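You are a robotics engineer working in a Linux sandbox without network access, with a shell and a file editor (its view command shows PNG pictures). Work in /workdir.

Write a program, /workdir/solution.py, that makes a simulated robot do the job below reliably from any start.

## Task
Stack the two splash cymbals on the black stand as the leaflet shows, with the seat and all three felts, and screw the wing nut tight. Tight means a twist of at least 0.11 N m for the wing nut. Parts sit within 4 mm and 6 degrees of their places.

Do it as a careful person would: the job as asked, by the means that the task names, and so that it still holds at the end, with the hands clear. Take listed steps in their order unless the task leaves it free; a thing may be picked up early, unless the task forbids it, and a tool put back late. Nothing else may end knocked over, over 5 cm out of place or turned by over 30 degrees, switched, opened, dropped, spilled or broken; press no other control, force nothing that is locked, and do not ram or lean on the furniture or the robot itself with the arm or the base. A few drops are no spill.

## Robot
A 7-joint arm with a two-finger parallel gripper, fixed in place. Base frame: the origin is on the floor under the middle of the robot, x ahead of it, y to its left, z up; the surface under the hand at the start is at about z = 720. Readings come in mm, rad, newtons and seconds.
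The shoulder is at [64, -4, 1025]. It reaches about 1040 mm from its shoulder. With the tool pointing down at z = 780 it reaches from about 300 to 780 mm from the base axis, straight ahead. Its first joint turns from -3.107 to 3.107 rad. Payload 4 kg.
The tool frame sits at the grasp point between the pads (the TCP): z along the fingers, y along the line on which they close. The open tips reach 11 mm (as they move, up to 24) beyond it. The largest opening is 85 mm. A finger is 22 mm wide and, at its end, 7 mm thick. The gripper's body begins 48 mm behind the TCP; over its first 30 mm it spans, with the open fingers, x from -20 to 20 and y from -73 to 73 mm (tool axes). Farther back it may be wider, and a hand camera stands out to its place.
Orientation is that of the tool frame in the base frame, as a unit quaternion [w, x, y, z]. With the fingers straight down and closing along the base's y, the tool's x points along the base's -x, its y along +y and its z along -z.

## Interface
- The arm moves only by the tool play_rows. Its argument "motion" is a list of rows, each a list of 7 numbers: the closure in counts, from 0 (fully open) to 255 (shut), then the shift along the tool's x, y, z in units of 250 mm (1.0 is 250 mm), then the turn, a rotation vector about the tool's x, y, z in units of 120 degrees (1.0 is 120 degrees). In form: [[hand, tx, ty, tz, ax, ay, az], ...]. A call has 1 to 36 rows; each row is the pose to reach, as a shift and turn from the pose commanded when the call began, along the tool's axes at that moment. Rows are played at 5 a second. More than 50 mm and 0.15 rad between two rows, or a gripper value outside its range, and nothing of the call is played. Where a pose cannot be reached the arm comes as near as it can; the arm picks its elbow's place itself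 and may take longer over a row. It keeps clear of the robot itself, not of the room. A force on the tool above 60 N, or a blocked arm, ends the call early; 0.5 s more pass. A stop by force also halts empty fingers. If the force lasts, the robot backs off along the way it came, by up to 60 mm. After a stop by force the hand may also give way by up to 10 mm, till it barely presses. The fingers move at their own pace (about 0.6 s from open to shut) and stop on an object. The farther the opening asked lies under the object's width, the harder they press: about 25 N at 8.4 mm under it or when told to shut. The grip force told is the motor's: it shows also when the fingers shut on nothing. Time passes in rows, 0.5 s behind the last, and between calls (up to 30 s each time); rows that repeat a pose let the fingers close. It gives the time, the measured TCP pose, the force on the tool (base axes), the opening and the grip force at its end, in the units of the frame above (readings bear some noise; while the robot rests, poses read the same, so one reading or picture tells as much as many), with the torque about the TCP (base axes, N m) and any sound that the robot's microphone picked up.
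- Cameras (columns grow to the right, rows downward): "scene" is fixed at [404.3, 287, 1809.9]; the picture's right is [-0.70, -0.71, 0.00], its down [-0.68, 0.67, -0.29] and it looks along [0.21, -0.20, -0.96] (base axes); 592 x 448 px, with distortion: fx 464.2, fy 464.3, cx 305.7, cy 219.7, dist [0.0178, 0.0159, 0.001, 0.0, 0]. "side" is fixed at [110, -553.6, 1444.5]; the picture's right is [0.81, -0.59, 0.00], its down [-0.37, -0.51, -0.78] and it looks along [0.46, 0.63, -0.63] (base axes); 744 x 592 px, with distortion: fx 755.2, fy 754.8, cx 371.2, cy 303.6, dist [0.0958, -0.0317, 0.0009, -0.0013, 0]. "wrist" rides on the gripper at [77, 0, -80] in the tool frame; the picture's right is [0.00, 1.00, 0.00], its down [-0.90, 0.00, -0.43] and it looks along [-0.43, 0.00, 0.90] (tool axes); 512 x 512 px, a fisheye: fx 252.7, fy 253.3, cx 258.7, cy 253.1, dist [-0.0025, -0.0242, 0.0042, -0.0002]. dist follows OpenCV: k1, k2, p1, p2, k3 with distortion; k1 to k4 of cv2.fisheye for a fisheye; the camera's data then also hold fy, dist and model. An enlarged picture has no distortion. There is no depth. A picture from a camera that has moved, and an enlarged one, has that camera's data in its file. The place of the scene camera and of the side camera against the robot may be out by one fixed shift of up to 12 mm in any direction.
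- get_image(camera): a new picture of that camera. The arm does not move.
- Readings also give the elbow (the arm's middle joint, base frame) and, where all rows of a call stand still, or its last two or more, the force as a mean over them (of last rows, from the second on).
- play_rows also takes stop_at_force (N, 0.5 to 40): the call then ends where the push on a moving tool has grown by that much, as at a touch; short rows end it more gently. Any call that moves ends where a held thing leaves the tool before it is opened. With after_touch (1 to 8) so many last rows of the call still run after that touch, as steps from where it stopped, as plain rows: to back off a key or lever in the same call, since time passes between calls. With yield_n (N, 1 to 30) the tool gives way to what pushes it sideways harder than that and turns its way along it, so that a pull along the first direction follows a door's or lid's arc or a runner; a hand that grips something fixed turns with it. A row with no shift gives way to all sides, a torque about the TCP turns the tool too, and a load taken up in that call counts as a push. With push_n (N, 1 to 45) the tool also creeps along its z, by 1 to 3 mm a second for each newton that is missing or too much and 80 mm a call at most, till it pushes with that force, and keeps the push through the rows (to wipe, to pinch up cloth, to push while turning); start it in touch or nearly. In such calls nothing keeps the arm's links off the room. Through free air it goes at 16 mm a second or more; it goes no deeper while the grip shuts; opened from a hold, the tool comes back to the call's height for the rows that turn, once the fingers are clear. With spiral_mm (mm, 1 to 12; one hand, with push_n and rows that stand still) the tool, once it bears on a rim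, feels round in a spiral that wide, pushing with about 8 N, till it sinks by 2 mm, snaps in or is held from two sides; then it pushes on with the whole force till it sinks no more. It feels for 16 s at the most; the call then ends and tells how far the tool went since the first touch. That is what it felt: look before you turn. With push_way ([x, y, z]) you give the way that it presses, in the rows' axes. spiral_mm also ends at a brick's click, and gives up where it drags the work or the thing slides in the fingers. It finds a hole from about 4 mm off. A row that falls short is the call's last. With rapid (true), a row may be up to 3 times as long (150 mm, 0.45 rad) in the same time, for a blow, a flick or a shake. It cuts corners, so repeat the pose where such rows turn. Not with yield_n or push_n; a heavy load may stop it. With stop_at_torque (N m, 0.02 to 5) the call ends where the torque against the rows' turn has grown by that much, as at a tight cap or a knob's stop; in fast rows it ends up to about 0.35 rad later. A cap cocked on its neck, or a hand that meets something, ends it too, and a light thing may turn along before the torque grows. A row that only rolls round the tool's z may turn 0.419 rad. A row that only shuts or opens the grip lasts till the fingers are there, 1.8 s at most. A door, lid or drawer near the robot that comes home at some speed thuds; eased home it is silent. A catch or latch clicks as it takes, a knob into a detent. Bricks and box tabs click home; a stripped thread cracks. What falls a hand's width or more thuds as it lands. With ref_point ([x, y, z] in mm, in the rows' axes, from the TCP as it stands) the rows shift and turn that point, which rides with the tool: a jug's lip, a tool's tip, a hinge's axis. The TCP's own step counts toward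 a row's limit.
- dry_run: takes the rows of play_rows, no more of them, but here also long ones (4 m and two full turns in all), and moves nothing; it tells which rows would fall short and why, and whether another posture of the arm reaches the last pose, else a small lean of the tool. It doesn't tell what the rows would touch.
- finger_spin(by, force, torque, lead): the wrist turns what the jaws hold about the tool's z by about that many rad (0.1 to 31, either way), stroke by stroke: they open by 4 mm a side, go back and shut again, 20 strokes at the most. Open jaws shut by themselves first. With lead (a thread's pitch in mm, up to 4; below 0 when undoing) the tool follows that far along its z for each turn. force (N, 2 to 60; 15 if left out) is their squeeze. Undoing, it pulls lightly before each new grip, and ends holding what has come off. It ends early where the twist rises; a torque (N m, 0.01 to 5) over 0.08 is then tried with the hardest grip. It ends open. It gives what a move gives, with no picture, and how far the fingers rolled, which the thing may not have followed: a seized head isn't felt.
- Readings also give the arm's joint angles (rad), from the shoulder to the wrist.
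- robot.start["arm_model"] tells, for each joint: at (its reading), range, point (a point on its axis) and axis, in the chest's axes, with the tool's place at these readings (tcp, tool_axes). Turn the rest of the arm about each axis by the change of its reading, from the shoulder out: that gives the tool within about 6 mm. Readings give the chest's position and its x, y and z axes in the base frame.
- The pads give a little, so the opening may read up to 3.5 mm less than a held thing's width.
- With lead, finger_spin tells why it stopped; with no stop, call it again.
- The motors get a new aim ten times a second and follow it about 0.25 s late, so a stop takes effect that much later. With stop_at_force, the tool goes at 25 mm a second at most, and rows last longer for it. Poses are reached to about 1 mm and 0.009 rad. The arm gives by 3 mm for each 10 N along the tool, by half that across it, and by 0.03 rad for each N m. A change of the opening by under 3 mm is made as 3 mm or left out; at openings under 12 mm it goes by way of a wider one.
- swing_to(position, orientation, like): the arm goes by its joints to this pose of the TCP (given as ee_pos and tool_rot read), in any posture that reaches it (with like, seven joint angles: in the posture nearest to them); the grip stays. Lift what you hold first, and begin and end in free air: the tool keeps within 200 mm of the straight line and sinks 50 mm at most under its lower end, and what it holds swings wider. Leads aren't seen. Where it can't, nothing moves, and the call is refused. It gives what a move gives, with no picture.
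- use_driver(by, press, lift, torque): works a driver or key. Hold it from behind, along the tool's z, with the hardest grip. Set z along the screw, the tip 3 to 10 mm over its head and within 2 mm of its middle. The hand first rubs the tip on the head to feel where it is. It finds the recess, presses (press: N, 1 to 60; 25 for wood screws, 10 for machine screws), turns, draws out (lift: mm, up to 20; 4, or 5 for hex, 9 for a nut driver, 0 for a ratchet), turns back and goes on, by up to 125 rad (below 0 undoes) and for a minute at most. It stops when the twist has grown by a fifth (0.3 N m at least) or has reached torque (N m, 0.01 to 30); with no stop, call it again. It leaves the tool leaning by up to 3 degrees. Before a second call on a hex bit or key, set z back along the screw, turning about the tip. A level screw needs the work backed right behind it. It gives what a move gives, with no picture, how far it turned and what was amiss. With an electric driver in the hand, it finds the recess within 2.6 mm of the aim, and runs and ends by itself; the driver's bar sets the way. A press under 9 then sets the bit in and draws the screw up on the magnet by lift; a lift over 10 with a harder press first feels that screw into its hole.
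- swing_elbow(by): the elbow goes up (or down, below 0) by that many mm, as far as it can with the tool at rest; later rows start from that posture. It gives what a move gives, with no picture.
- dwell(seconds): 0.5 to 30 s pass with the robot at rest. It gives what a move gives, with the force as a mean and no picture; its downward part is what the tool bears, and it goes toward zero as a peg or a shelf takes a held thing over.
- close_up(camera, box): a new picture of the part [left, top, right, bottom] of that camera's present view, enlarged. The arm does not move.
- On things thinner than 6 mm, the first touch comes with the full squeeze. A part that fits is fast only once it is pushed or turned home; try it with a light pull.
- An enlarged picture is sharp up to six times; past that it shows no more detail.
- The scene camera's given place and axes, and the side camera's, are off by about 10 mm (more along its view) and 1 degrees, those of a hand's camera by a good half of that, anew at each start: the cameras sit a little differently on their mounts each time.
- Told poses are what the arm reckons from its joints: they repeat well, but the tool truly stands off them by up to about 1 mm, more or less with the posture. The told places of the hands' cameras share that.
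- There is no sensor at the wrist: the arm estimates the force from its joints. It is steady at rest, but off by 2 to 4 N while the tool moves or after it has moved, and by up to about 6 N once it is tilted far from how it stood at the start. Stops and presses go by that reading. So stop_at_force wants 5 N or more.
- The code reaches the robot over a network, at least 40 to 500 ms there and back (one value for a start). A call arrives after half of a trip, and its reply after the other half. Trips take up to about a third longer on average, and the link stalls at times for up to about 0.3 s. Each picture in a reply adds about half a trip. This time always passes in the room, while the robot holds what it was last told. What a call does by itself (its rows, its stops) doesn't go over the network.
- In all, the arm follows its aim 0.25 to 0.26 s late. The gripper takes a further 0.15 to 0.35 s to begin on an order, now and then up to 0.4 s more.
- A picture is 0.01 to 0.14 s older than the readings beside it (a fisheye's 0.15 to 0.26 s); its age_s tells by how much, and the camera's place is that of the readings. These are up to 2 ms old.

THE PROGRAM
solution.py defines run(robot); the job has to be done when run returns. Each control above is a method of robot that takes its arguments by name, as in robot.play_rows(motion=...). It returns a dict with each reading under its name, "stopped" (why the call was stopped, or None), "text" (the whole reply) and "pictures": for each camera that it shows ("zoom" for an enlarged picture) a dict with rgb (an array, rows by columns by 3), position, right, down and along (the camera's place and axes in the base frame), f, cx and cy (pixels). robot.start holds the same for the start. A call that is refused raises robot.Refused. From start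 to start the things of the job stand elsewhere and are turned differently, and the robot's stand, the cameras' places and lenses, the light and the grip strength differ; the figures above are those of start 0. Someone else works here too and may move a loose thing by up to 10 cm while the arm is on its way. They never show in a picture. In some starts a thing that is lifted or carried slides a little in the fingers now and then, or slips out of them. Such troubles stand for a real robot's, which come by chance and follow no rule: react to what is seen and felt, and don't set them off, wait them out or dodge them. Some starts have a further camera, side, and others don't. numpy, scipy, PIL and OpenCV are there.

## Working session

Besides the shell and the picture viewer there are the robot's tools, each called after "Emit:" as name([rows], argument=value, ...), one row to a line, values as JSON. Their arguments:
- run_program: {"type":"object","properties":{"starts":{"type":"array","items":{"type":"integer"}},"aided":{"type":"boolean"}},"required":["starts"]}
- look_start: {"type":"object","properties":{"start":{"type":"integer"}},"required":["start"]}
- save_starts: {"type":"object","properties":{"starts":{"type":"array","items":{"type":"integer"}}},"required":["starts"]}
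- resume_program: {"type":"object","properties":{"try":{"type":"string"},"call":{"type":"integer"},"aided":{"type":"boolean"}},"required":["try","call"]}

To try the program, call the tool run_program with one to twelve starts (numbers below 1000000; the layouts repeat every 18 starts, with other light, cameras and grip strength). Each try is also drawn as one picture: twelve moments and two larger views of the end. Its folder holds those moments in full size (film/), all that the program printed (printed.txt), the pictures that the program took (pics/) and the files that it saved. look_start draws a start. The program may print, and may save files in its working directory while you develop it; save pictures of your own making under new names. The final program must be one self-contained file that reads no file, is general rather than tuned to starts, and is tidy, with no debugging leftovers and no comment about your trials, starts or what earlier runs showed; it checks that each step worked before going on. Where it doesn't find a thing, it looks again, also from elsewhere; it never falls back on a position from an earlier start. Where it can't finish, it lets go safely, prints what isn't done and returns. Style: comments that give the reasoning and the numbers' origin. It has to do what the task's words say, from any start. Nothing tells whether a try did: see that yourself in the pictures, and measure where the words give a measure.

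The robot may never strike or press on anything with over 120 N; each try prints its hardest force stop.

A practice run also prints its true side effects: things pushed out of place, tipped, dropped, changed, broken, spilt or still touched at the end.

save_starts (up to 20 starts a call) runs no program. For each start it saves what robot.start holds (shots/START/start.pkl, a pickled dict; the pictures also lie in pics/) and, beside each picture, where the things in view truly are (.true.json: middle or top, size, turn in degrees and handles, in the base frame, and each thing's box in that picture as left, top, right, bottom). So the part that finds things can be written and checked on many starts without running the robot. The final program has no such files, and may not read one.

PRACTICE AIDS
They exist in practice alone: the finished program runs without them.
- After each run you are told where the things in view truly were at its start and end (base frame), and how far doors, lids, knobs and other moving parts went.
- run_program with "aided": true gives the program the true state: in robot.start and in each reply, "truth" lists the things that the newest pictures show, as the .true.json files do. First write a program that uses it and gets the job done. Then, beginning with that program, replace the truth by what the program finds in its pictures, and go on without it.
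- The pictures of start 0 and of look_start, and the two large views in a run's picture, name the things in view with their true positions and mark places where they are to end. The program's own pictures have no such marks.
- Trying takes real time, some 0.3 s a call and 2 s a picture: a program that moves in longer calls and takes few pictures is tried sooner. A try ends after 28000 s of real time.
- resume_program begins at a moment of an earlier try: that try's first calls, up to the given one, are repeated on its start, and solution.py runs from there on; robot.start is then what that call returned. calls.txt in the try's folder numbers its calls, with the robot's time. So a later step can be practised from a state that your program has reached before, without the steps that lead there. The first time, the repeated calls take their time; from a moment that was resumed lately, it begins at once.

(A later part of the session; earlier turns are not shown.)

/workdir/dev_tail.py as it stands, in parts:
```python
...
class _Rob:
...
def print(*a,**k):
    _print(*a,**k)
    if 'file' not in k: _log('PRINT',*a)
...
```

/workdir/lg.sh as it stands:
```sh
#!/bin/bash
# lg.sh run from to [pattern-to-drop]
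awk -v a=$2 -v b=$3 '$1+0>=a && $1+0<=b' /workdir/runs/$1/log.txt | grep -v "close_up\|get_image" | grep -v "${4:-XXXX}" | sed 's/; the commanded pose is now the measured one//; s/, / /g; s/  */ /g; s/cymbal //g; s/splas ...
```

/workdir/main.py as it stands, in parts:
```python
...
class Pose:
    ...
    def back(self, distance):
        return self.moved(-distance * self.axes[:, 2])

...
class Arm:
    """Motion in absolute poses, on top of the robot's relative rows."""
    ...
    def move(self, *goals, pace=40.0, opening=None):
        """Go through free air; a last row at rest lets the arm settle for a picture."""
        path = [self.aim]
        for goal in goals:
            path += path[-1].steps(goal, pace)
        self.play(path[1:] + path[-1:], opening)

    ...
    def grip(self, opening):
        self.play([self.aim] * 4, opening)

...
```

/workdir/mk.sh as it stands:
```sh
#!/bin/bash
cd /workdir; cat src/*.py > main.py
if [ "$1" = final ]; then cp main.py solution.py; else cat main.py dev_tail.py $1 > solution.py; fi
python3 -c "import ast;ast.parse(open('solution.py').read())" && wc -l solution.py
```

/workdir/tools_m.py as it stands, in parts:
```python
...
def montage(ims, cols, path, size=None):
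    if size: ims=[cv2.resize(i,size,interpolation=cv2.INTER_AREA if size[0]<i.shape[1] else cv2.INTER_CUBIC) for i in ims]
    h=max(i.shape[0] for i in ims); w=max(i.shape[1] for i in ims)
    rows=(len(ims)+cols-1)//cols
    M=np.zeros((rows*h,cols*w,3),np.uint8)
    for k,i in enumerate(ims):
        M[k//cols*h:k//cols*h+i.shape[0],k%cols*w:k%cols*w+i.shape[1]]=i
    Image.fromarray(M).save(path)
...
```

```bash
cd /workdir && W=170 ./lg.sh 014_start36 318 360 "TRUE felt\|TRUE splash\|TRUE cymbal\|TRUE seat\|TRUE lea" | tail -48
```

```text
 318.3 #235 roll_to<screw_down<run 10 p [692.5 81.3 889.0] F [-0.3 -0.8 0.7] Tz 0.06 w 59.6 0.1 q3/7 -0.935 1.663 
 319.3 #236 move<screw_down<run 2 p [692.8 82.4 889.9] F [0.3 -0.5 0.0] Tz 0.07 w 59.6 0.1 q3/7 -0.93 1.66 
 319.3 NUT f111 [691.7 81.7 861. ] sup 0.70 wings [102.0 100.0]
 320.6 #238 move<screw_down<run 2 p [692.6 82.7 887.6] F [-0.3 -1.3 0.3] Tz 0.0 w 59.6 0.1 q3/7 -0.929 1.658 
 322.8 #239 grip<screw_down<run 4 p [690.0 80.9 887.9] F [-6.9 -3.6 1.9] Tz -0.03 w 21.8 28.5 q3/7 -0.929 1.658 
 323.8 #240 turn<screw_down<run 2 p [690.1 80.9 887.8] F [-6.2 -3.5 1.0] Tz 0.07 w 21.8 28.9 q3/7 -0.904 1.531 
 329.4 #241 turn<screw_down<run 25 {'stop_at_torque': 0.25} p [690.4 80.0 887.3] F [-9.3 -3.9 2.1] Tz 0.12 w 21.8 29.3 q3/7 -0.237 -1.667 
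 329.4 TRUE wing nut [690.0 81.0 873.0] tilt 0 yaw 64.0 [860.0 885.0]
 331.8 #242 grip<screw_down<run 4 p [690.4 79.9 887.3] F [-0.1 -0.1 -0.1] Tz 0.11 w 59.9 0.0 q3/7 -0.237 -1.667 
 334.9 #244 roll_to<screw_down<run 7 p [694.0 82.5 887.0] F [-0.5 -0.1 -0.5] Tz 0.09 w 59.9 0.1 q3/7 -1.018 0.585 
 335.9 #245 move<screw_down<run 2 p [693.2 83.1 887.9] F [-0.5 -0.2 -0.4] Tz 0.15 w 59.9 0.1 q3/7 -1.016 0.581 
 335.9 NUT f112 [691.9 81.8 862.1] sup 0.62 wings [54.0 64.0]
 337.2 #247 move<screw_down<run 2 p [693.2 83.0 888.8] F [-0.2 -0.3 -0.6] Tz 0.1 w 59.9 0.0 q3/7 -1.016 0.581 
 339.2 #248 grip<screw_down<run 4 p [691.8 83.8 888.8] F [-2.6 0.7 0.7] Tz 0.07 w 21.8 28.0 q3/7 -1.018 0.581 
 340.2 #249 turn<screw_down<run 2 p [692.3 83.5 888.8] F [-3.2 -0.5 -0.2] Tz -0.03 w 21.8 28.5 q3/7 -0.99 0.454 
 344.8 #250 turn<screw_down<run 18 {'stop_at_torque': 0.25} p [692.7 77.6 888.6] F [-0.9 -1.3 1.0] Tz 0.03 w 21.8 29.1 q3/7 -0.691 -1.269 STOP stopped in row 15: the torq
 344.8 TRUE wing nut [690.0 81.0 872.0] tilt 0 yaw -49.0 [860.0 885.0]
 346.8 #251 grip<screw_down<run 4 p [692.7 77.7 888.6] F [-1.2 -0.4 0.3] Tz -0.04 w 59.9 0.1 q3/7 -0.691 -1.265 
 349.1 #253 roll_to<screw_down<run 5 p [693.0 76.9 888.0] F [-0.4 -0.7 -0.2] Tz 0.04 w 59.9 0.0 q3/7 -0.97 0.23 
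 350.1 #254 move<screw_down<run 2 p [692.5 81.8 888.5] F [-0.5 -0.1 0.1] Tz 0.0 w 59.9 0.1 q3/7 -0.972 0.222 
 350.1 NUT f113 [692. 81.7 862. ] sup 0.60 wings [42.0 142.0]
 351.4 #256 move<screw_down<run 2 p [692.5 81.9 888.3] F [-0.9 -0.1 0.0] Tz 0.0 w 59.9 0.1 q3/7 -0.972 0.222 
 353.2 #257 grip<screw_down<run 4 p [692.2 82.2 888.6] F [0.4 0.1 0.8] Tz 0.02 w 50.3 28.5 q3/7 -0.974 0.218 
 353.2 PRINT Stopped: the jaws missed the wing nut. Not on the stand: nothing. The wing nut is not tight.
 355.0 #258 grip<withdraw<run 4 p [692.3 82.2 888.6] F [0.0 -0.1 0.7] Tz 0.02 w 64.0 0.1 q3/7 -0.997 0.211 
 356.2 #259 move<withdraw<run 3 p [691.3 82.5 936.5] F [0.0 0.0 -0.2] Tz 0.03 w 64.0 0.1 q3/7 -0.997 0.251 
 356.2 MOUNT {'wrist': array([-4.2 -5.3 11. -0. -0. -0. ]) 'scene': array([ 4.9 -17.3 7.1 0. 0. 0. ])}
```

```bash
cd /workdir && grep -n "left the tool\|thud\|PRINT" runs/014_start43/log.txt | cut -c1-260; echo; grep -n "TRUE wing\|TRUE felt" runs/014_start43/log.txt | cut -c1-140
```

```text
254: 189.9 #128 move<pick<gather 9  p [729.3, 138.5, 923.6] F [-0.3, 0.4, 0.0] Tz 0.09 w 31.3 0.1 q3/7 0.283 1.438 STOP stopped in row 8: the held thing left the tool; the commanded pose is now the measured one
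255: 189.9       TEXT .09] | gripper_width: 31.3 | gripper_force: 0.1 | joint angles: [0.182, 0.969, 0.283, 0.742, -0.492, 1.414, 1.438] | elbow: [403.2, 56.9, 1262.0] | joints allow a turn about the tool's z of: [4.712, -1.745] | chest position: [-0.0, -0.1, 
257: 189.9 PRINT the arm stopped: stopped in row 8: the held thing left the tool; the commanded pose is now the measured one; looking again
418: 330.5 PRINT the large cymbal is not in the fingers as it was; looking again
487: 379.6 #255 move<pick<gather 8  p [679.9, -151.7, 869.3] F [0.6, 0.6, -0.3] Tz 0.04 w 0.0 18.2 q3/7 0.276 0.12 STOP stopped in row 5: the held thing left the tool; the commanded pose is now the measured one
489: 379.6 PRINT the arm stopped: stopped in row 5: the held thing left the tool; the commanded pose is now the measured one; looking again
542: 405.4 PRINT the large cymbal is not on its rest; looking again
595: 431.3 PRINT the large cymbal is not on its rest; looking again
646: 457.6 PRINT the large cymbal is not on its rest; looking again
658: 463.7 PRINT Stopped: the large cymbal could not be put on.  Not on the stand: large cymbal, felt, small cymbal, felt, wing nut.  The wing nut is not tight.

9:   7.9       TRUE wing nut [891.0, 19.0, 732.0] tilt 0 yaw 173.0 [720.0, 745.0]
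338: 258.9       TRUE wing nut [891.0, 18.0, 733.0] tilt 0 yaw 173.0 [720.0, 745.0]
340: 261.3       TRUE wing nut [804.0, 30.0, 919.0] tilt 0 yaw 173.0 [907.0, 932.0]
342: 263.4       TRUE wing nut [681.0, -150.0, 920.0] tilt 0 yaw 171.0 [907.0, 933.0]
344: 265.3       TRUE wing nut [681.0, -150.0, 748.0] tilt 0 yaw 170.0 [735.0, 760.0]
346: 266.6       TRUE wing nut [682.0, -150.0, 733.0] tilt 0 yaw 170.0 [720.0, 745.0]
348: 268.5       TRUE wing nut [682.0, -150.0, 732.0] tilt 0 yaw 171.0 [720.0, 745.0]
369: 285.1       TRUE wing nut [681.0, -152.0, 733.0] tilt 0 yaw 171.0 [720.0, 745.0]
371: 287.4       TRUE wing nut [681.0, -152.0, 922.0] tilt 0 yaw 171.0 [909.0, 934.0]
373: 288.5       TRUE wing nut [682.0, -150.0, 921.0] tilt 0 yaw 169.0 [909.0, 934.0]
376: 291.7       TRUE wing nut [681.0, -150.0, 733.0] tilt 0 yaw 164.0 [720.0, 745.0]
378: 293.6       TRUE wing nut [681.0, -150.0, 732.0] tilt 0 yaw 164.0 [720.0, 745.0]
486: 377.9       TRUE wing nut [681.0, -151.0, 733.0] tilt 0 yaw 164.0 [720.0, 745.0]
488: 379.6       TRUE wing nut [704.0, -59.0, 732.0] tilt 0 yaw -178.0 [720.0, 745.0]
```

```bash
cd /workdir && cat tools_m.py; python3 -c "
from tools_m import montage
import glob
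fs=sorted(glob.glob('runs/014_start36/f11[0-3]*'));print(fs)
"; ls runs/014_start36/pics | tail -12; ls runs/014_start43/ | grep -v '^f[0-9]'
```

```text
import pickle, json, numpy as np, cv2
from PIL import Image
def montage(ims, cols, path, size=None):
    if size: ims=[cv2.resize(i,size,interpolation=cv2.INTER_AREA if size[0]<i.shape[1] else cv2.INTER_CUBIC) for i in ims]
    h=max(i.shape[0] for i in ims); w=max(i.shape[1] for i in ims)
    rows=(len(ims)+cols-1)//cols
    M=np.zeros((rows*h,cols*w,3),np.uint8)
    for k,i in enumerate(ims):
        M[k//cols*h:k//cols*h+i.shape[0],k%cols*w:k%cols*w+i.shape[1]]=i
    Image.fromarray(M).save(path)
def show(run,names,cols=4,size=(440,440),out='tmp/a.png'):
    def L(n):
        i=np.array(Image.open(f'runs/{run}/{n}.png'))[...,:3]; h,w=i.shape[:2]; m=min(h,w)
        return i[(h-m)//2:(h-m)//2+m,(w-m)//2:(w-m)//2+m]
    montage([L(n) for n in names],cols,out,size)
['runs/014_start36/f110_nut.jpg', 'runs/014_start36/f111_nut.jpg', 'runs/014_start36/f112_nut.jpg', 'runs/014_start36/f113_nut.jpg']
269_zoom.json
269_zoom.png
272_zoom.json
272_zoom.png
279_zoom.json
279_zoom.png
282_zoom.json
282_zoom.png
289_zoom.json
289_zoom.png
292_zoom.json
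292_zoom.png
calls.txt
data.pkl
film
film.png
log.txt
map.png
pics
printed.txt
solution.py
```

```bash
cd /workdir && sed -n '236,262p;484,492p' runs/014_start43/log.txt | grep -v close_up | cut -c1-200 | sed 's/; the commanded pose is now the measured one//'; grep -h "TEXT" runs/014_start43/log.txt | rev | cut -c1-120 | rev; python3 -c "
from tools_m import montage
import glob,numpy as np
from PIL import Image
fs=sorted(glob.glob('runs/014_start36/f11[1-3]*'))+['runs/014_start36/pics/289_zoom.png']
montage([np.array(Image.open(f))[...,:3] for f in fs],4,'tmp/a.png',(400,400))"
```

```text
 175.7 #118 move<travel<search 12  p [359.7, 199.8, 999.8] F [1.2, -0.5, 1.3] Tz -0.01 w 85.3 0.1 q3/7 0.702 0.037 
 175.7 #119 get_image wrist  wide<search<add
 175.7    FIND f054 find_stand<update<search stand [718.1  22.  720. ] d [ 2.1 -3.  -0. ] tilt 0.0 sup 0.46
 175.7    BENCH [718.1  22.  720. ] [('wing', [892.0, 20.0], 172.0), ('small', [843.0, -268.0], 0.0), ('large', [666.0, 321.0], 0.0), ('felt', [740.0, 193.0], 0.0)] cpu 0.6
 175.7    GRIP felt [739.7 192.5 720. ] (15, 19, array([ 0.4,  1.2,  0. ,  0.9,  0.3,  1. , -1.2]))
 175.7    GRIP wing nut [891.9  20.1 720. ] None
 175.7    GRIP felt [739.7 192.5 720. ] (15, 18, array([ 0.2,  1.2,  0. ,  0.8, -0.3,  1.1,  1.4]))
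 180.3 #121 move<travel<pick 11  p [730.3, 139.0, 937.0] F [-0.6, 0.3, 0.0] Tz 0.03 w 54.5 0.1 q3/7 0.293 1.433 
 182.0 #122 move<pick<gather 5  p [736.5, 174.7, 800.6] F [1.3, 0.8, 0.6] Tz 0.04 w 54.5 0.1 q3/7 0.274 1.478 
 182.0    FIND f055 sight<pick<gather felt [738.4 190.1 720. ] d [-1.3 -2.4  0. ] tilt 0.0 sup 0.97
 183.4 #124 move<pick<gather 2  p [736.6, 178.1, 778.3] F [-1.0, 0.0, 1.0] Tz 0.14 w 54.5 0.0 q3/7 0.265 1.485 
 185.5 #125 feel<pick<gather 7 {'stop_at_force': 8} p [737.5, 185.7, 747.1] F [-0.1, -0.9, 0.1] Tz 0.25 w 54.5 0.0 q3/7 0.251 1.487 
 185.5    FIND f056 sight<pick<gather felt [738.3 189.7 720. ] d [-0.1 -0.4  0. ] tilt 0.0 sup 0.95
 187.7 #127 grip<pick<gather 4  p [737.9, 185.7, 748.4] F [-0.5, 0.0, 2.6] Tz 0.11 w 32.5 5.0 q3/7 0.253 1.48 
 187.7       TRUE cymbal felt [739.0, 192.0, 727.0] tilt 0 yaw -162.0 [720.0, 733.0]
 189.9 #128 move<pick<gather 9  p [729.3, 138.5, 923.6] F [-0.3, 0.4, 0.0] Tz 0.09 w 31.3 0.1 q3/7 0.283 1.438 STOP stopped in row 8: the held thing left the tool; the commanded pose is now the measur
 189.9       TEXT .09] | gripper_width: 31.3 | gripper_force: 0.1 | joint angles: [0.182, 0.969, 0.283, 0.742, -0.492, 1.414, 1.438] | elbow: [403.2, 56.9, 1262.0] | joints allow a turn about the tool
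 189.9       TRUE cymbal felt [735.0, 153.0, 726.0] tilt 0 yaw -164.0 [720.0, 733.0]
 189.9 PRINT the arm stopped: stopped in row 8: the held thing left the tool; looking again
 191.0 #129 move<withdraw<add 2  p [728.8, 135.2, 936.1] F [-1.0, 1.0, 0.6] Tz 0.08 w 31.3 0.1 q3/7 0.281 1.431 
 193.5 #130 move<travel<put_down 9  p [586.2, 148.0, 936.2] F [0.4, -0.7, 1.3] Tz 0.16 w 31.3 0.1 q3/7 0.621 0.483 
 195.4 #131 move<put_down<withdraw 6  p [586.3, 148.3, 762.9] F [-0.4, 0.7, 2.7] Tz 0.09 w 31.3 0.0 q3/7 0.356 0.737 
 196.7 #132 feel<put_down<withdraw 3 {'stop_at_force': 6.0} p [585.9, 148.6, 748.4] F [0.6, 1.0, 1.7] Tz 0.29 w 31.3 0.0 q3/7 0.321 0.757 
 198.8 #133 grip<let_go<put_down 4  p [585.8, 148.7, 749.3] F [-0.5, 1.5, 0.1] Tz 0.16 w 53.9 0.1 q3/7 0.325 0.756 
 375.7    FIND f101 sight<pick<gather nut [ 679.7 -151.8  720. ] d [-0.4 -0.1  0. ] tilt 0.0 sup 0.97
 377.9 #254 grip<pick<gather 4  p [680.8, -151.3, 746.9] F [-0.9, -0.2, 0.7] Tz 0.17 w 22.0 21.5 q3/7 0.234 0.133 
 377.9       TRUE wing nut [681.0, -151.0, 733.0] tilt 0 yaw 164.0 [720.0, 745.0]
 379.6 #255 move<pick<gather 8  p [679.9, -151.7, 869.3] F [0.6, 0.6, -0.3] Tz 0.04 w 0.0 18.2 q3/7 0.276 0.12 STOP stopped in row 5: the held thing left the tool; the commanded pose is now the measur
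 379.6       TRUE wing nut [704.0, -59.0, 732.0] tilt 0 yaw -178.0 [720.0, 745.0]
 379.6 PRINT the arm stopped: stopped in row 5: the held thing left the tool; looking again
 381.5 #256 grip<withdraw<add 4  p [680.0, -151.8, 869.6] F [0.5, 0.9, -0.5] Tz 0.04 w 13.9 0.1 q3/7 0.276 0.12 
 382.8 #257 move<withdraw<add 3  p [680.5, -152.0, 936.2] F [-0.5, 1.2, -0.2] Tz -0.04 w 13.9 0.1 q3/7 0.279 0.101 
 385.6 #258 move<travel<add 10  p [399.3, -0.1, 1059.8] F [-0.2, 0.6, 1.4] Tz -0.01 w 85.3 0.1 q3/7 0.113 -0.045 bash: rev: command not found
bash: rev: command not found
```

View /workdir/tmp/a.png

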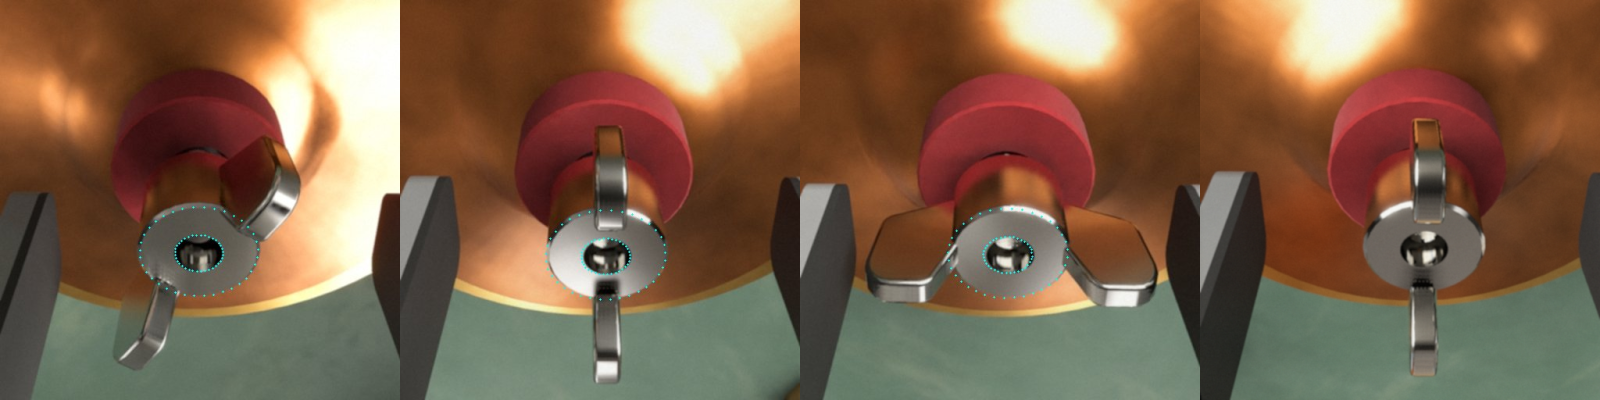

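```bash
cd /workdir && head -5 runs/014_start36/calls.txt | cut -c1-150; grep -n "grip<pick\|feel<thread\|let_go<thread\|line_up" runs/014_start36/log.txt | grep -v "FIND\|close_up" | cut -c1-150 | head -24; grep "TRUE cymbal felt\|TRUE cymbal seat\|stand" runs/014_start36/log.txt | grep TRUE | head -14 | cut -c1-120
```

```text
1 7.5 s swing_to
2 7.6 s get_image
3 7.9 s close_up
4 8.1 s close_up
5 8.2 s close_up
74:  38.4 #36 grip<pick<take 4  p [671.5, 207.2, 764.5] F [0.8, -0.1, 0.3] Tz -0.04 w 11.5 29.0 q3/7 0.682 1.248 
78:  43.2 #38 move<travel<line_up 10  p [693.7, 85.4, 965.6] F [0.0, -0.2, -0.4] Tz 0.09 w 11.5 29.1 q3/7 0.913 0.347 
87:  45.9 #41 feel<thread<add 15 {'stop_at_force': 6.0} p [691.2, 79.7, 915.3] F [-0.3, 0.2, 1.3] Tz -0.13 w 11.5 28.8 q3/7 0.915 0.408 STOP stopped i
93:  53.2 #43 feel<thread<add 1 {'stop_at_force': 6.0} p [690.3, 80.0, 850.3] F [0.3, -1.4, -0.3] Tz -0.1 w 11.5 28.8 q3/7 0.871 0.447 
95:  55.0 #44 grip<let_go<thread 4  p [690.3, 80.0, 850.4] F [0.4, -1.2, -0.2] Tz -0.1 w 29.6 0.1 q3/7 0.871 0.447 
118:  71.0 #56 grip<pick<take 4  p [494.2, -203.4, 745.7] F [0.6, -0.8, 2.5] Tz 0.08 w 33.3 5.4 q3/7 2.379 -0.794 
122:  75.9 #58 move<travel<line_up 10  p [692.7, 82.4, 947.3] F [0.1, -0.6, 0.4] Tz 0.04 w 33.3 4.3 q3/7 2.131 -0.286 
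130:  79.5 #61 feel<thread<add 13 {'stop_at_force': 6.0} p [690.1, 79.7, 875.9] F [0.4, -2.0, 1.8] Tz 0.1 w 32.9 6.3 q3/7 2.149 -0.354 STOP stopped in
133:  81.3 #62 grip<let_go<thread 4  p [690.1, 79.7, 875.9] F [0.5, -1.6, 0.9] Tz 0.1 w 54.4 0.1 q3/7 2.149 -0.354 
225: 145.4 #109 grip<pick<take 4  p [560.1, -40.3, 745.6] F [-0.1, -0.5, -0.8] Tz 0.16 w 32.9 1.2 q3/7 0.068 0.145 STOP stopped in row 4: the held thi
251: 161.3 #123 grip<pick<take 4  p [559.7, -41.1, 745.8] F [-1.2, -1.3, 1.3] Tz 0.05 w 31.8 5.6 q3/7 0.063 0.15 
255: 165.4 #125 move<travel<line_up 6  p [691.4, 80.6, 946.5] F [-1.9, -1.0, -1.0] Tz 0.04 w 31.8 4.7 q3/7 0.04 0.065 
263: 169.0 #128 feel<thread<add 10 {'stop_at_force': 6.0} p [689.7, 81.0, 875.8] F [-0.8, -0.2, 0.7] Tz -0.14 w 31.8 4.8 q3/7 0.037 0.065 STOP stopped
265: 170.8 #129 grip<let_go<thread 4  p [688.7, 81.1, 875.5] F [-0.1, -1.3, 0.6] Tz 0.05 w 54.0 0.1 q3/7 0.037 0.063 
359: 236.3 #181 grip<pick<take 4  p [742.0, -55.5, 746.2] F [-0.8, -0.1, -0.1] Tz -0.03 w 32.9 6.0 q3/7 0.124 -1.082 
363: 241.6 #183 move<travel<line_up 12  p [690.9, 80.3, 947.4] F [-1.8, -1.2, -0.4] Tz 0.01 w 32.9 5.9 q3/7 -0.094 0.01 
371: 245.1 #186 feel<thread<add 7 {'stop_at_force': 6.0} p [690.2, 79.5, 876.7] F [-1.0, -0.1, -1.2] Tz -0.23 w 32.9 6.3 q3/7 -0.091 0.005 STOP stoppe
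373: 246.9 #187 grip<let_go<thread 4  p [690.2, 79.5, 876.7] F [-1.1, -0.3, -1.3] Tz -0.22 w 54.4 0.1 q3/7 -0.091 0.005 
402: 262.1 #203 grip<pick<take 4  p [632.6, -95.4, 747.2] F [-0.5, -0.2, 0.2] Tz 0.1 w 21.8 29.0 q3/7 0.019 0.637 
406: 268.7 #205 move<travel<line_up 19  p [688.6, 79.5, 947.7] F [-0.9, -1.0, -0.7] Tz 0.11 w 21.8 28.8 q3/7 -0.49 2.487 
414: 271.3 #208 feel<thread<add 3 {'stop_at_force': 6.0} p [690.6, 79.9, 890.7] F [-0.2, -0.4, -0.4] Tz -0.03 w 21.8 28.3 q3/7 -0.482 2.461 
426: 283.1 #211 grip<let_go<thread 4  p [689.5, 79.6, 888.0] F [-0.8, -0.5, -0.6] Tz -0.07 w 60.3 0.1 q3/7 0.6 -2.351 
   7.5       TRUE cymbal stand [690.0, 80.0, 795.0] tilt 0 yaw -91.0 [720.0, 871.0]
   7.5       TRUE cymbal seat [670.0, 208.0, 743.0] tilt 0 yaw -92.0 [720.0, 766.0]
   7.5       TRUE cymbal felt [495.0, -203.0, 726.0] tilt 0 yaw 57.0 [720.0, 733.0]
   7.5       TRUE cymbal felt [743.0, -56.0, 726.0] tilt 0 yaw 140.0 [720.0, 733.0]
   7.5       TRUE cymbal felt [561.0, -40.0, 726.0] tilt 0 yaw -74.0 [720.0, 733.0]
  38.4       TRUE cymbal seat [671.0, 208.0, 743.0] tilt 0 yaw -91.0 [720.0, 766.0]
  40.6       TRUE cymbal seat [672.0, 208.0, 915.0] tilt 0 yaw -91.0 [892.0, 938.0]
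  43.2       TRUE cymbal seat [694.0, 85.0, 944.0] tilt 0 yaw -151.0 [921.0, 967.0]
  43.2       TRUE cymbal seat [694.0, 86.0, 944.0] tilt 0 yaw -151.0 [921.0, 967.0]
  44.6       TRUE cymbal seat [691.0, 80.0, 899.0] tilt 0 yaw -151.0 [876.0, 922.0]
  45.9       TRUE cymbal stand [690.0, 80.0, 796.0] tilt 0 yaw -91.0 [720.0, 871.0]
  45.9       TRUE cymbal seat [691.0, 80.0, 894.0] tilt 0 yaw -151.0 [871.0, 917.0]
  52.4       TRUE cymbal seat [690.0, 80.0, 828.0] tilt 0 yaw -151.0 [805.0, 851.0]
  53.2       TRUE cymbal seat [690.0, 80.0, 829.0] tilt 0 yaw -151.0 [806.0, 852.0]
```

```bash
cd /workdir && cat > x_felt.py <<'EOF'

def run(robot):
    r=_Rob(robot); arm=Arm(r); _S['job']=None
    for o in (36,32,28,24,20,14,0):
        try: arm.grip(o)
        except Trouble as t: print(t)
        print(o,arm.width,arm.reply['gripper_force'],arm.pose.position,arm.reply['contact_force'])
        r.close_up(camera='wrist',box=[170,230,346,406])
    arm.move(arm.aim.back(30)); print(arm.width,arm.reply['gripper_force'])
    r.close_up(camera='wrist',box=[170,230,346,406])
    for o in (20,26,30,34):
        try: arm.grip(o)
        except Trouble as t: print(t)
        print(o,arm.width,arm.reply['gripper_force'],arm.pose.position,arm.reply['contact_force'])
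        r.close_up(camera='wrist',box=[170,230,346,406])
EOF
./mk.sh x_felt.py; sed -n 53,57p runs/014_start36/calls.txt
```

```text
1427 solution.py
53 66.8 s play_rows
54 68.8 s play_rows
55 68.9 s close_up
56 71.0 s play_rows
57 73.2 s play_rows
```

Emit:
resume_program(try="014_start36", call=55, aided=true)

```text
start 36: the program ran to its end; ended at 90 s after 24 calls; force stops 0; side effects: none; picture: runs/015_start36/film.png
truly, at the start (base frame, mm): cymbal stand middle [690.0, 80.0, 795.0], turned -91.0 degrees; cymbal seat middle [670.0, 208.0, 743.0], turned -92.0 degrees; cymbal felt middle [495.0, -203.0, 726.0], turned 57.0 degrees; large splash cymbal middle [677.0, 344.0, 780.0], turned -65.0 degrees; cymbal felt middle [743.0, -56.0, 726.0], turned 140.0 degrees; small splash cymbal middle [714.0, -256.0, 781.0], turned -92.0 degrees; cymbal felt middle [561.0, -40.0, 726.0], turned -74.0 degrees; wing nut middle [633.0, -94.0, 732.0], turned -151.0 degrees; cymbal rest middle [714.0, -256.0, 760.0], turned -92.0 degrees
truly, at the end (base frame, mm): cymbal stand middle [690.0, 80.0, 796.0], turned -91.0 degrees; cymbal seat middle [691.0, 80.0, 828.0], turned -150.0 degrees; cymbal felt middle [495.0, -204.0, 726.0], turned 55.0 degrees; large splash cymbal middle [677.0, 344.0, 780.0], turned -65.0 degrees; cymbal felt middle [743.0, -56.0, 726.0], turned 140.0 degrees; small splash cymbal middle [714.0, -256.0, 781.0], turned -92.0 degrees; cymbal felt middle [561.0, -40.0, 726.0], turned -74.0 degrees; wing nut middle [633.0, -94.0, 732.0], turned -151.0 degrees; cymbal rest middle [714.0, -256.0, 760.0], turned -92.0 degrees
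36 36.6 0.8 [ 494.2 -203.4  745.3] [0.3, -1.0, 1.8]
the arm stopped: stopped in row 4: the held thing left the tool; the commanded pose is now the measured one
32 41.4 0.0 [ 493.8 -203.4  745.6] [-0.4, -1.2, 0.5]
28 31.1 9.4 [ 494.1 -203.3  746.2] [-1.0, -1.0, 2.9]
24 28.9 16.4 [ 494.2 -203.3  746.3] [-0.9, -1.0, 3.5]
20 27.8 24.7 [ 494.2 -203.3  746.4] [-0.4, -1.1, 3.4]
14 27.8 24.0 [ 494.3 -203.2  746.4] [-1.0, -0.8, 3.5]
0 27.8 24.5 [ 494.3 -203.1  746.4] [-0.7, -0.9, 3.7]
27.8 24.6
20 27.8 24.6 [ 493.6 -203.1  775.7] [0.5, -0.9, -0.4]
26 29.6 14.2 [ 493.6 -203.1  775.6] [0.3, -0.9, -0.4]
30 30.0 0.1 [ 493.6 -203.1  775.7] [0.0, -0.7, -0.6]
34 34.0 0.1 [ 493.6 -203.1  775.7] [0.5, -1.0, -0.6]
```

```bash
cd /workdir && python3 -c "
from tools_m import montage
import glob,numpy as np
from PIL import Image
fs=sorted(glob.glob('runs/015_start36/pics/*zoom.png'))[-12:];print(len(fs))
montage([np.array(Image.open(f))[...,:3] for f in fs],6,'tmp/a.png',(260,260))"
```

```text
12
```

View /workdir/tmp/a.png

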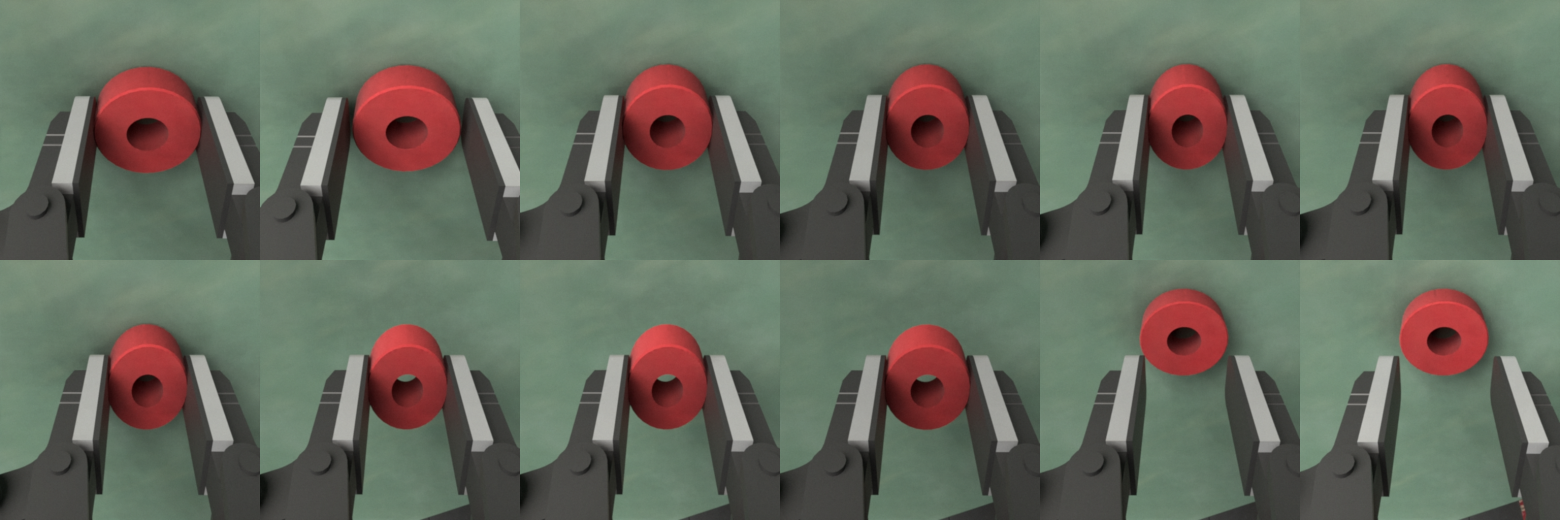

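```bash
cd /workdir && for s in 43 40; do echo == $s; grep -n "TRUE large\|see_cymbal\|PRINT\|CYMBAL" runs/014_start$s/log.txt | grep -v close_up | cut -c1-170 | head -34 | tail -26; done
```

```text
== 43
5:   7.9       TRUE large splash cymbal [666.0, 321.0, 780.0] tilt 0 yaw -111.0 [768.0, 791.0]
257: 189.9 PRINT the arm stopped: stopped in row 8: the held thing left the tool; the commanded pose is now the measured one; looking again
390: 300.9    CYMBAL (-29.999999999999996, -29.999999999999996, np.float64(61.99368990026073), [[1.1368280950858143, 1.4267196275667207, 0.0, 1.158377347896166, -1.690139
396: 312.2    FIND f080 see_cymbal<carry_cymbal<add large [673.8 319.5 789.6] d [ 9.1 -1.4 -0. ] tilt 0.4 sup 0.64
404: 317.6    FIND f081 see_cymbal<carry_cymbal<add large [673.7 319.4 789.6] d [-0.  -0.1 -0. ] tilt 0.4 sup 0.65
406: 322.4       TRUE large splash cymbal [666.0, 321.0, 783.0] tilt 12 yaw -111.0 [748.0, 818.0]
408: 324.0       TRUE large splash cymbal [665.0, 322.0, 798.0] tilt 17 yaw -111.0 [754.0, 843.0]
410: 326.3       TRUE large splash cymbal [665.0, 322.0, 919.0] tilt 18 yaw -111.0 [872.0, 967.0]
412: 328.8       TRUE large splash cymbal [727.0, 20.0, 914.0] tilt 15 yaw -112.0 [872.0, 956.0]
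414: 330.5       TRUE large splash cymbal [727.0, 20.0, 860.0] tilt 15 yaw -111.0 [819.0, 901.0]
417: 330.5    FIND f082 see_cymbal<carry_cymbal<add large [730.4  17.3 880.9] d [ 4.5 -2.1 -0. ] tilt 8.0 sup 0.33
418: 330.5 PRINT the large cymbal is not in the fingers as it was; looking again
420: 333.0       TRUE large splash cymbal [726.0, 20.0, 859.0] tilt 19 yaw -112.0 [815.0, 903.0]
422: 335.1       TRUE large splash cymbal [725.0, 20.0, 859.0] tilt 23 yaw -112.0 [802.0, 916.0]
489: 379.6 PRINT the arm stopped: stopped in row 5: the held thing left the tool; the commanded pose is now the measured one; looking again
542: 405.4 PRINT the large cymbal is not on its rest; looking again
595: 431.3 PRINT the large cymbal is not on its rest; looking again
646: 457.6 PRINT the large cymbal is not on its rest; looking again
658: 463.7 PRINT Stopped: the large cymbal could not be put on.  Not on the stand: large cymbal, felt, small cymbal, felt, wing nut.  The wing nut is not tight.
== 40
202: 142.7    CYMBAL (-35.0, -34.99999999999999, np.float64(61.99425262273667), [[1.0066570994271669, 1.4349914625273539, 0.0, 1.129684954582063, -1.654683353157968, -1.5
208: 152.9    FIND f041 see_cymbal<carry_cymbal<add large [716.6 267.7 789.6] d [ 1.7  8.8 -0. ] tilt 0.2 sup 0.42
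218: 157.6    FIND f042 see_cymbal<carry_cymbal<add large [716.6 267.7 789.6] d [-0.  0.  0.] tilt 0.2 sup 0.44
220: 162.2       TRUE large splash cymbal [716.0, 258.0, 783.0] tilt 12 yaw -116.0 [747.0, 820.0]
222: 163.7       TRUE large splash cymbal [715.0, 257.0, 805.0] tilt 13 yaw -117.0 [767.0, 843.0]
224: 165.9       TRUE large splash cymbal [715.0, 258.0, 928.0] tilt 13 yaw -117.0 [889.0, 966.0]
226: 168.1       TRUE large splash cymbal [683.0, -9.0, 924.0] tilt 9 yaw -117.0 [893.0, 955.0]
228: 169.6       TRUE large splash cymbal [684.0, -8.0, 869.0] tilt 9 yaw -116.0 [838.0, 899.0]
231: 169.6    FIND f043 see_cymbal<carry_cymbal<add large [686.9  -8.4 880.3] d [ 4.7 -1.2  0. ] tilt 7.8 sup 0.38
232: 169.6 PRINT the large cymbal is not in the fingers as it was; looking again
234: 171.9       TRUE large splash cymbal [682.0, -8.0, 859.0] tilt 19 yaw -116.0 [815.0, 903.0]
237: 173.8       TRUE large splash cymbal [680.0, -7.0, 817.0] tilt 5 yaw -114.0 [795.0, 839.0]
240: 175.4       TRUE large splash cymbal [680.0, -6.0, 816.0] tilt 0 yaw -114.0 [804.0, 827.0]
291: 208.7    CYMBAL None cpu 0.3
292: 208.7 PRINT no room to take the small cymbal; looking again
307: 214.4    CYMBAL None cpu 0.4
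308: 214.4 PRINT no room to take the small cymbal; looking again
323: 220.2    CYMBAL None cpu 0.3
324: 220.2 PRINT no room to take the small cymbal; looking again
339: 225.8    CYMBAL None cpu 0.4
340: 225.8 PRINT no room to take the small cymbal; looking again
355: 231.6    CYMBAL None cpu 0.3
356: 231.6 PRINT no room to take the small cymbal; looking again
371: 237.3    CYMBAL None cpu 0.3
372: 237.3 PRINT no room to take the small cymbal; looking again
384: 241.0 PRINT Stopped: the small cymbal could not be put on.  Not on the stand: small cymbal, felt, wing nut.  The wing nut is not tight.
```

```bash
cd /workdir && sed -n '286,292p' runs/014_start40/log.txt | cut -c1-260; sed -n 2,12p runs/014_start40/log.txt | cut -c1-120; cat t7.py; python3 -c "
from tools_m import montage
import glob,numpy as np
from PIL import Image
fs=['runs/014_start40/map.png',sorted(glob.glob('runs/014_start40/pics/*wrist.png'))[-1]]
montage([np.array(Image.open(fs[0]))[::-1,::-1,:3],np.array(Image.open(fs[1]))[...,:3]],2,'tmp/a.png')"
```

```text
 206.8    FIND f054 find_stand<update<add large [679.   -4.9 825.7] d [-1.   0.1 -0. ] tilt 0.0 sup 1.00
 206.8    BENCH [679.   -4.9 720. ] [('wing', [688.0, 143.0], 162.0), ('small', [589.0, -205.0], 0.0), ('felt', [571.0, 210.0], 0.0)] cpu 0.5
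 208.7 #138 move<travel<carry_cymbal 2  p [400.2, -0.5, 1060.9] F [0.6, -0.6, 0.5] Tz -0.07 w 85.1 0.1 q3/7 0.017 0.003 
 208.7 #139 close_up wrist [321, 117, 410, 211] close<carry_cymbal<add
 208.7    FIND f055 carry_cymbal<add<run small [ 588.4 -207.1  789.6] d [-0.5 -2.   0. ] tilt 0.1 sup 0.92
 208.7    CYMBAL None cpu 0.3
 208.7 PRINT no room to take the small cymbal; looking again
   8.3       TRUE cymbal stand [681.0, -7.0, 795.0] tilt 0 yaw -95.0 [720.0, 871.0]
   8.3       TRUE cymbal seat [761.0, 128.0, 743.0] tilt 0 yaw 107.0 [720.0, 766.0]
   8.3       TRUE cymbal felt [848.0, -40.0, 726.0] tilt 0 yaw 19.0 [720.0, 733.0]
   8.3       TRUE large splash cymbal [717.0, 258.0, 780.0] tilt 0 yaw -116.0 [768.0, 791.0]
   8.3       TRUE cymbal felt [545.0, 9.0, 726.0] tilt 0 yaw -102.0 [720.0, 733.0]
   8.3       TRUE small splash cymbal [587.0, -208.0, 781.0] tilt 0 yaw -96.0 [771.0, 791.0]
   8.3       TRUE cymbal felt [573.0, 208.0, 726.0] tilt 0 yaw -6.0 [720.0, 733.0]
   8.3       TRUE wing nut [689.0, 141.0, 732.0] tilt 0 yaw 153.0 [720.0, 745.0]
   8.3 #2 get_image wrist  wide<prepare<run
   8.3 #3 close_up wrist [214, 88, 303, 162] close<find_stand<update
   8.3    FIND f001 find_stand<update<prepare stand [683.   2. 720.] d [ 3.  1. -0.] tilt 0.0 sup 0.56
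from devlib import *
g=build(); globals().update(g)
class FA: opening=85; pose=OVERLOOK
class FE:
    arm=FA()
    def close(s,*a): return s.v
for s in S13:
    m=pickle.load(open(f'tmp/mount{s}.pkl','rb')); v=View(wrists(s)[1],m); T=truth13(s); t0=time.time()
    e=FE(); e.v=v; b=Bench(e); b.update(v)
    j=Job.__new__(Job); j.bench=b; j.load=None
    b.things=[t for t in b.things if t.part in (LARGE,SMALL)]+[Thing({'cymbal felt':FELT,'cymbal seat':SEAT,'wing nut':NUT}[t['name']],Fit(at(t['centre'],720)),t['yaw']) for t in T if t['name'] in('cymbal felt','cymbal seat','wing nut')]
    out=[]
    for part in ORDER:
        t0=time.time()
        if part in (LARGE,SMALL):
            th=b.every(part)[0]; r=j.plan_cymbal(th)
            out.append('%s %s %.1fs'%(part.name[:5],r and (round(bearing(r[0].axes[:,2])),round(bearing(r[2].axes[:,2])),round(r[3]),round(r[0].axes[1,0]),round(b.room([r[0]],hand_points(r[3]),th))),time.time()-t0))
        else:
            plans=[(p,t) for t in b.every(part) for p in [j.plan_grip(t)] if p]
            if not plans: out.append(part.name+' NONE'); th=b.every(part)[0]
            else:
                (lean,room,pose),th=min(plans,key=lambda i:(i[0][0],i[1].fit.foot[0])); out.append('%s %d/%d'%(part.name[:4],lean,room))
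        b.things.remove(th); b.stack.append(part)
    print(s,' | '.join(out))
```

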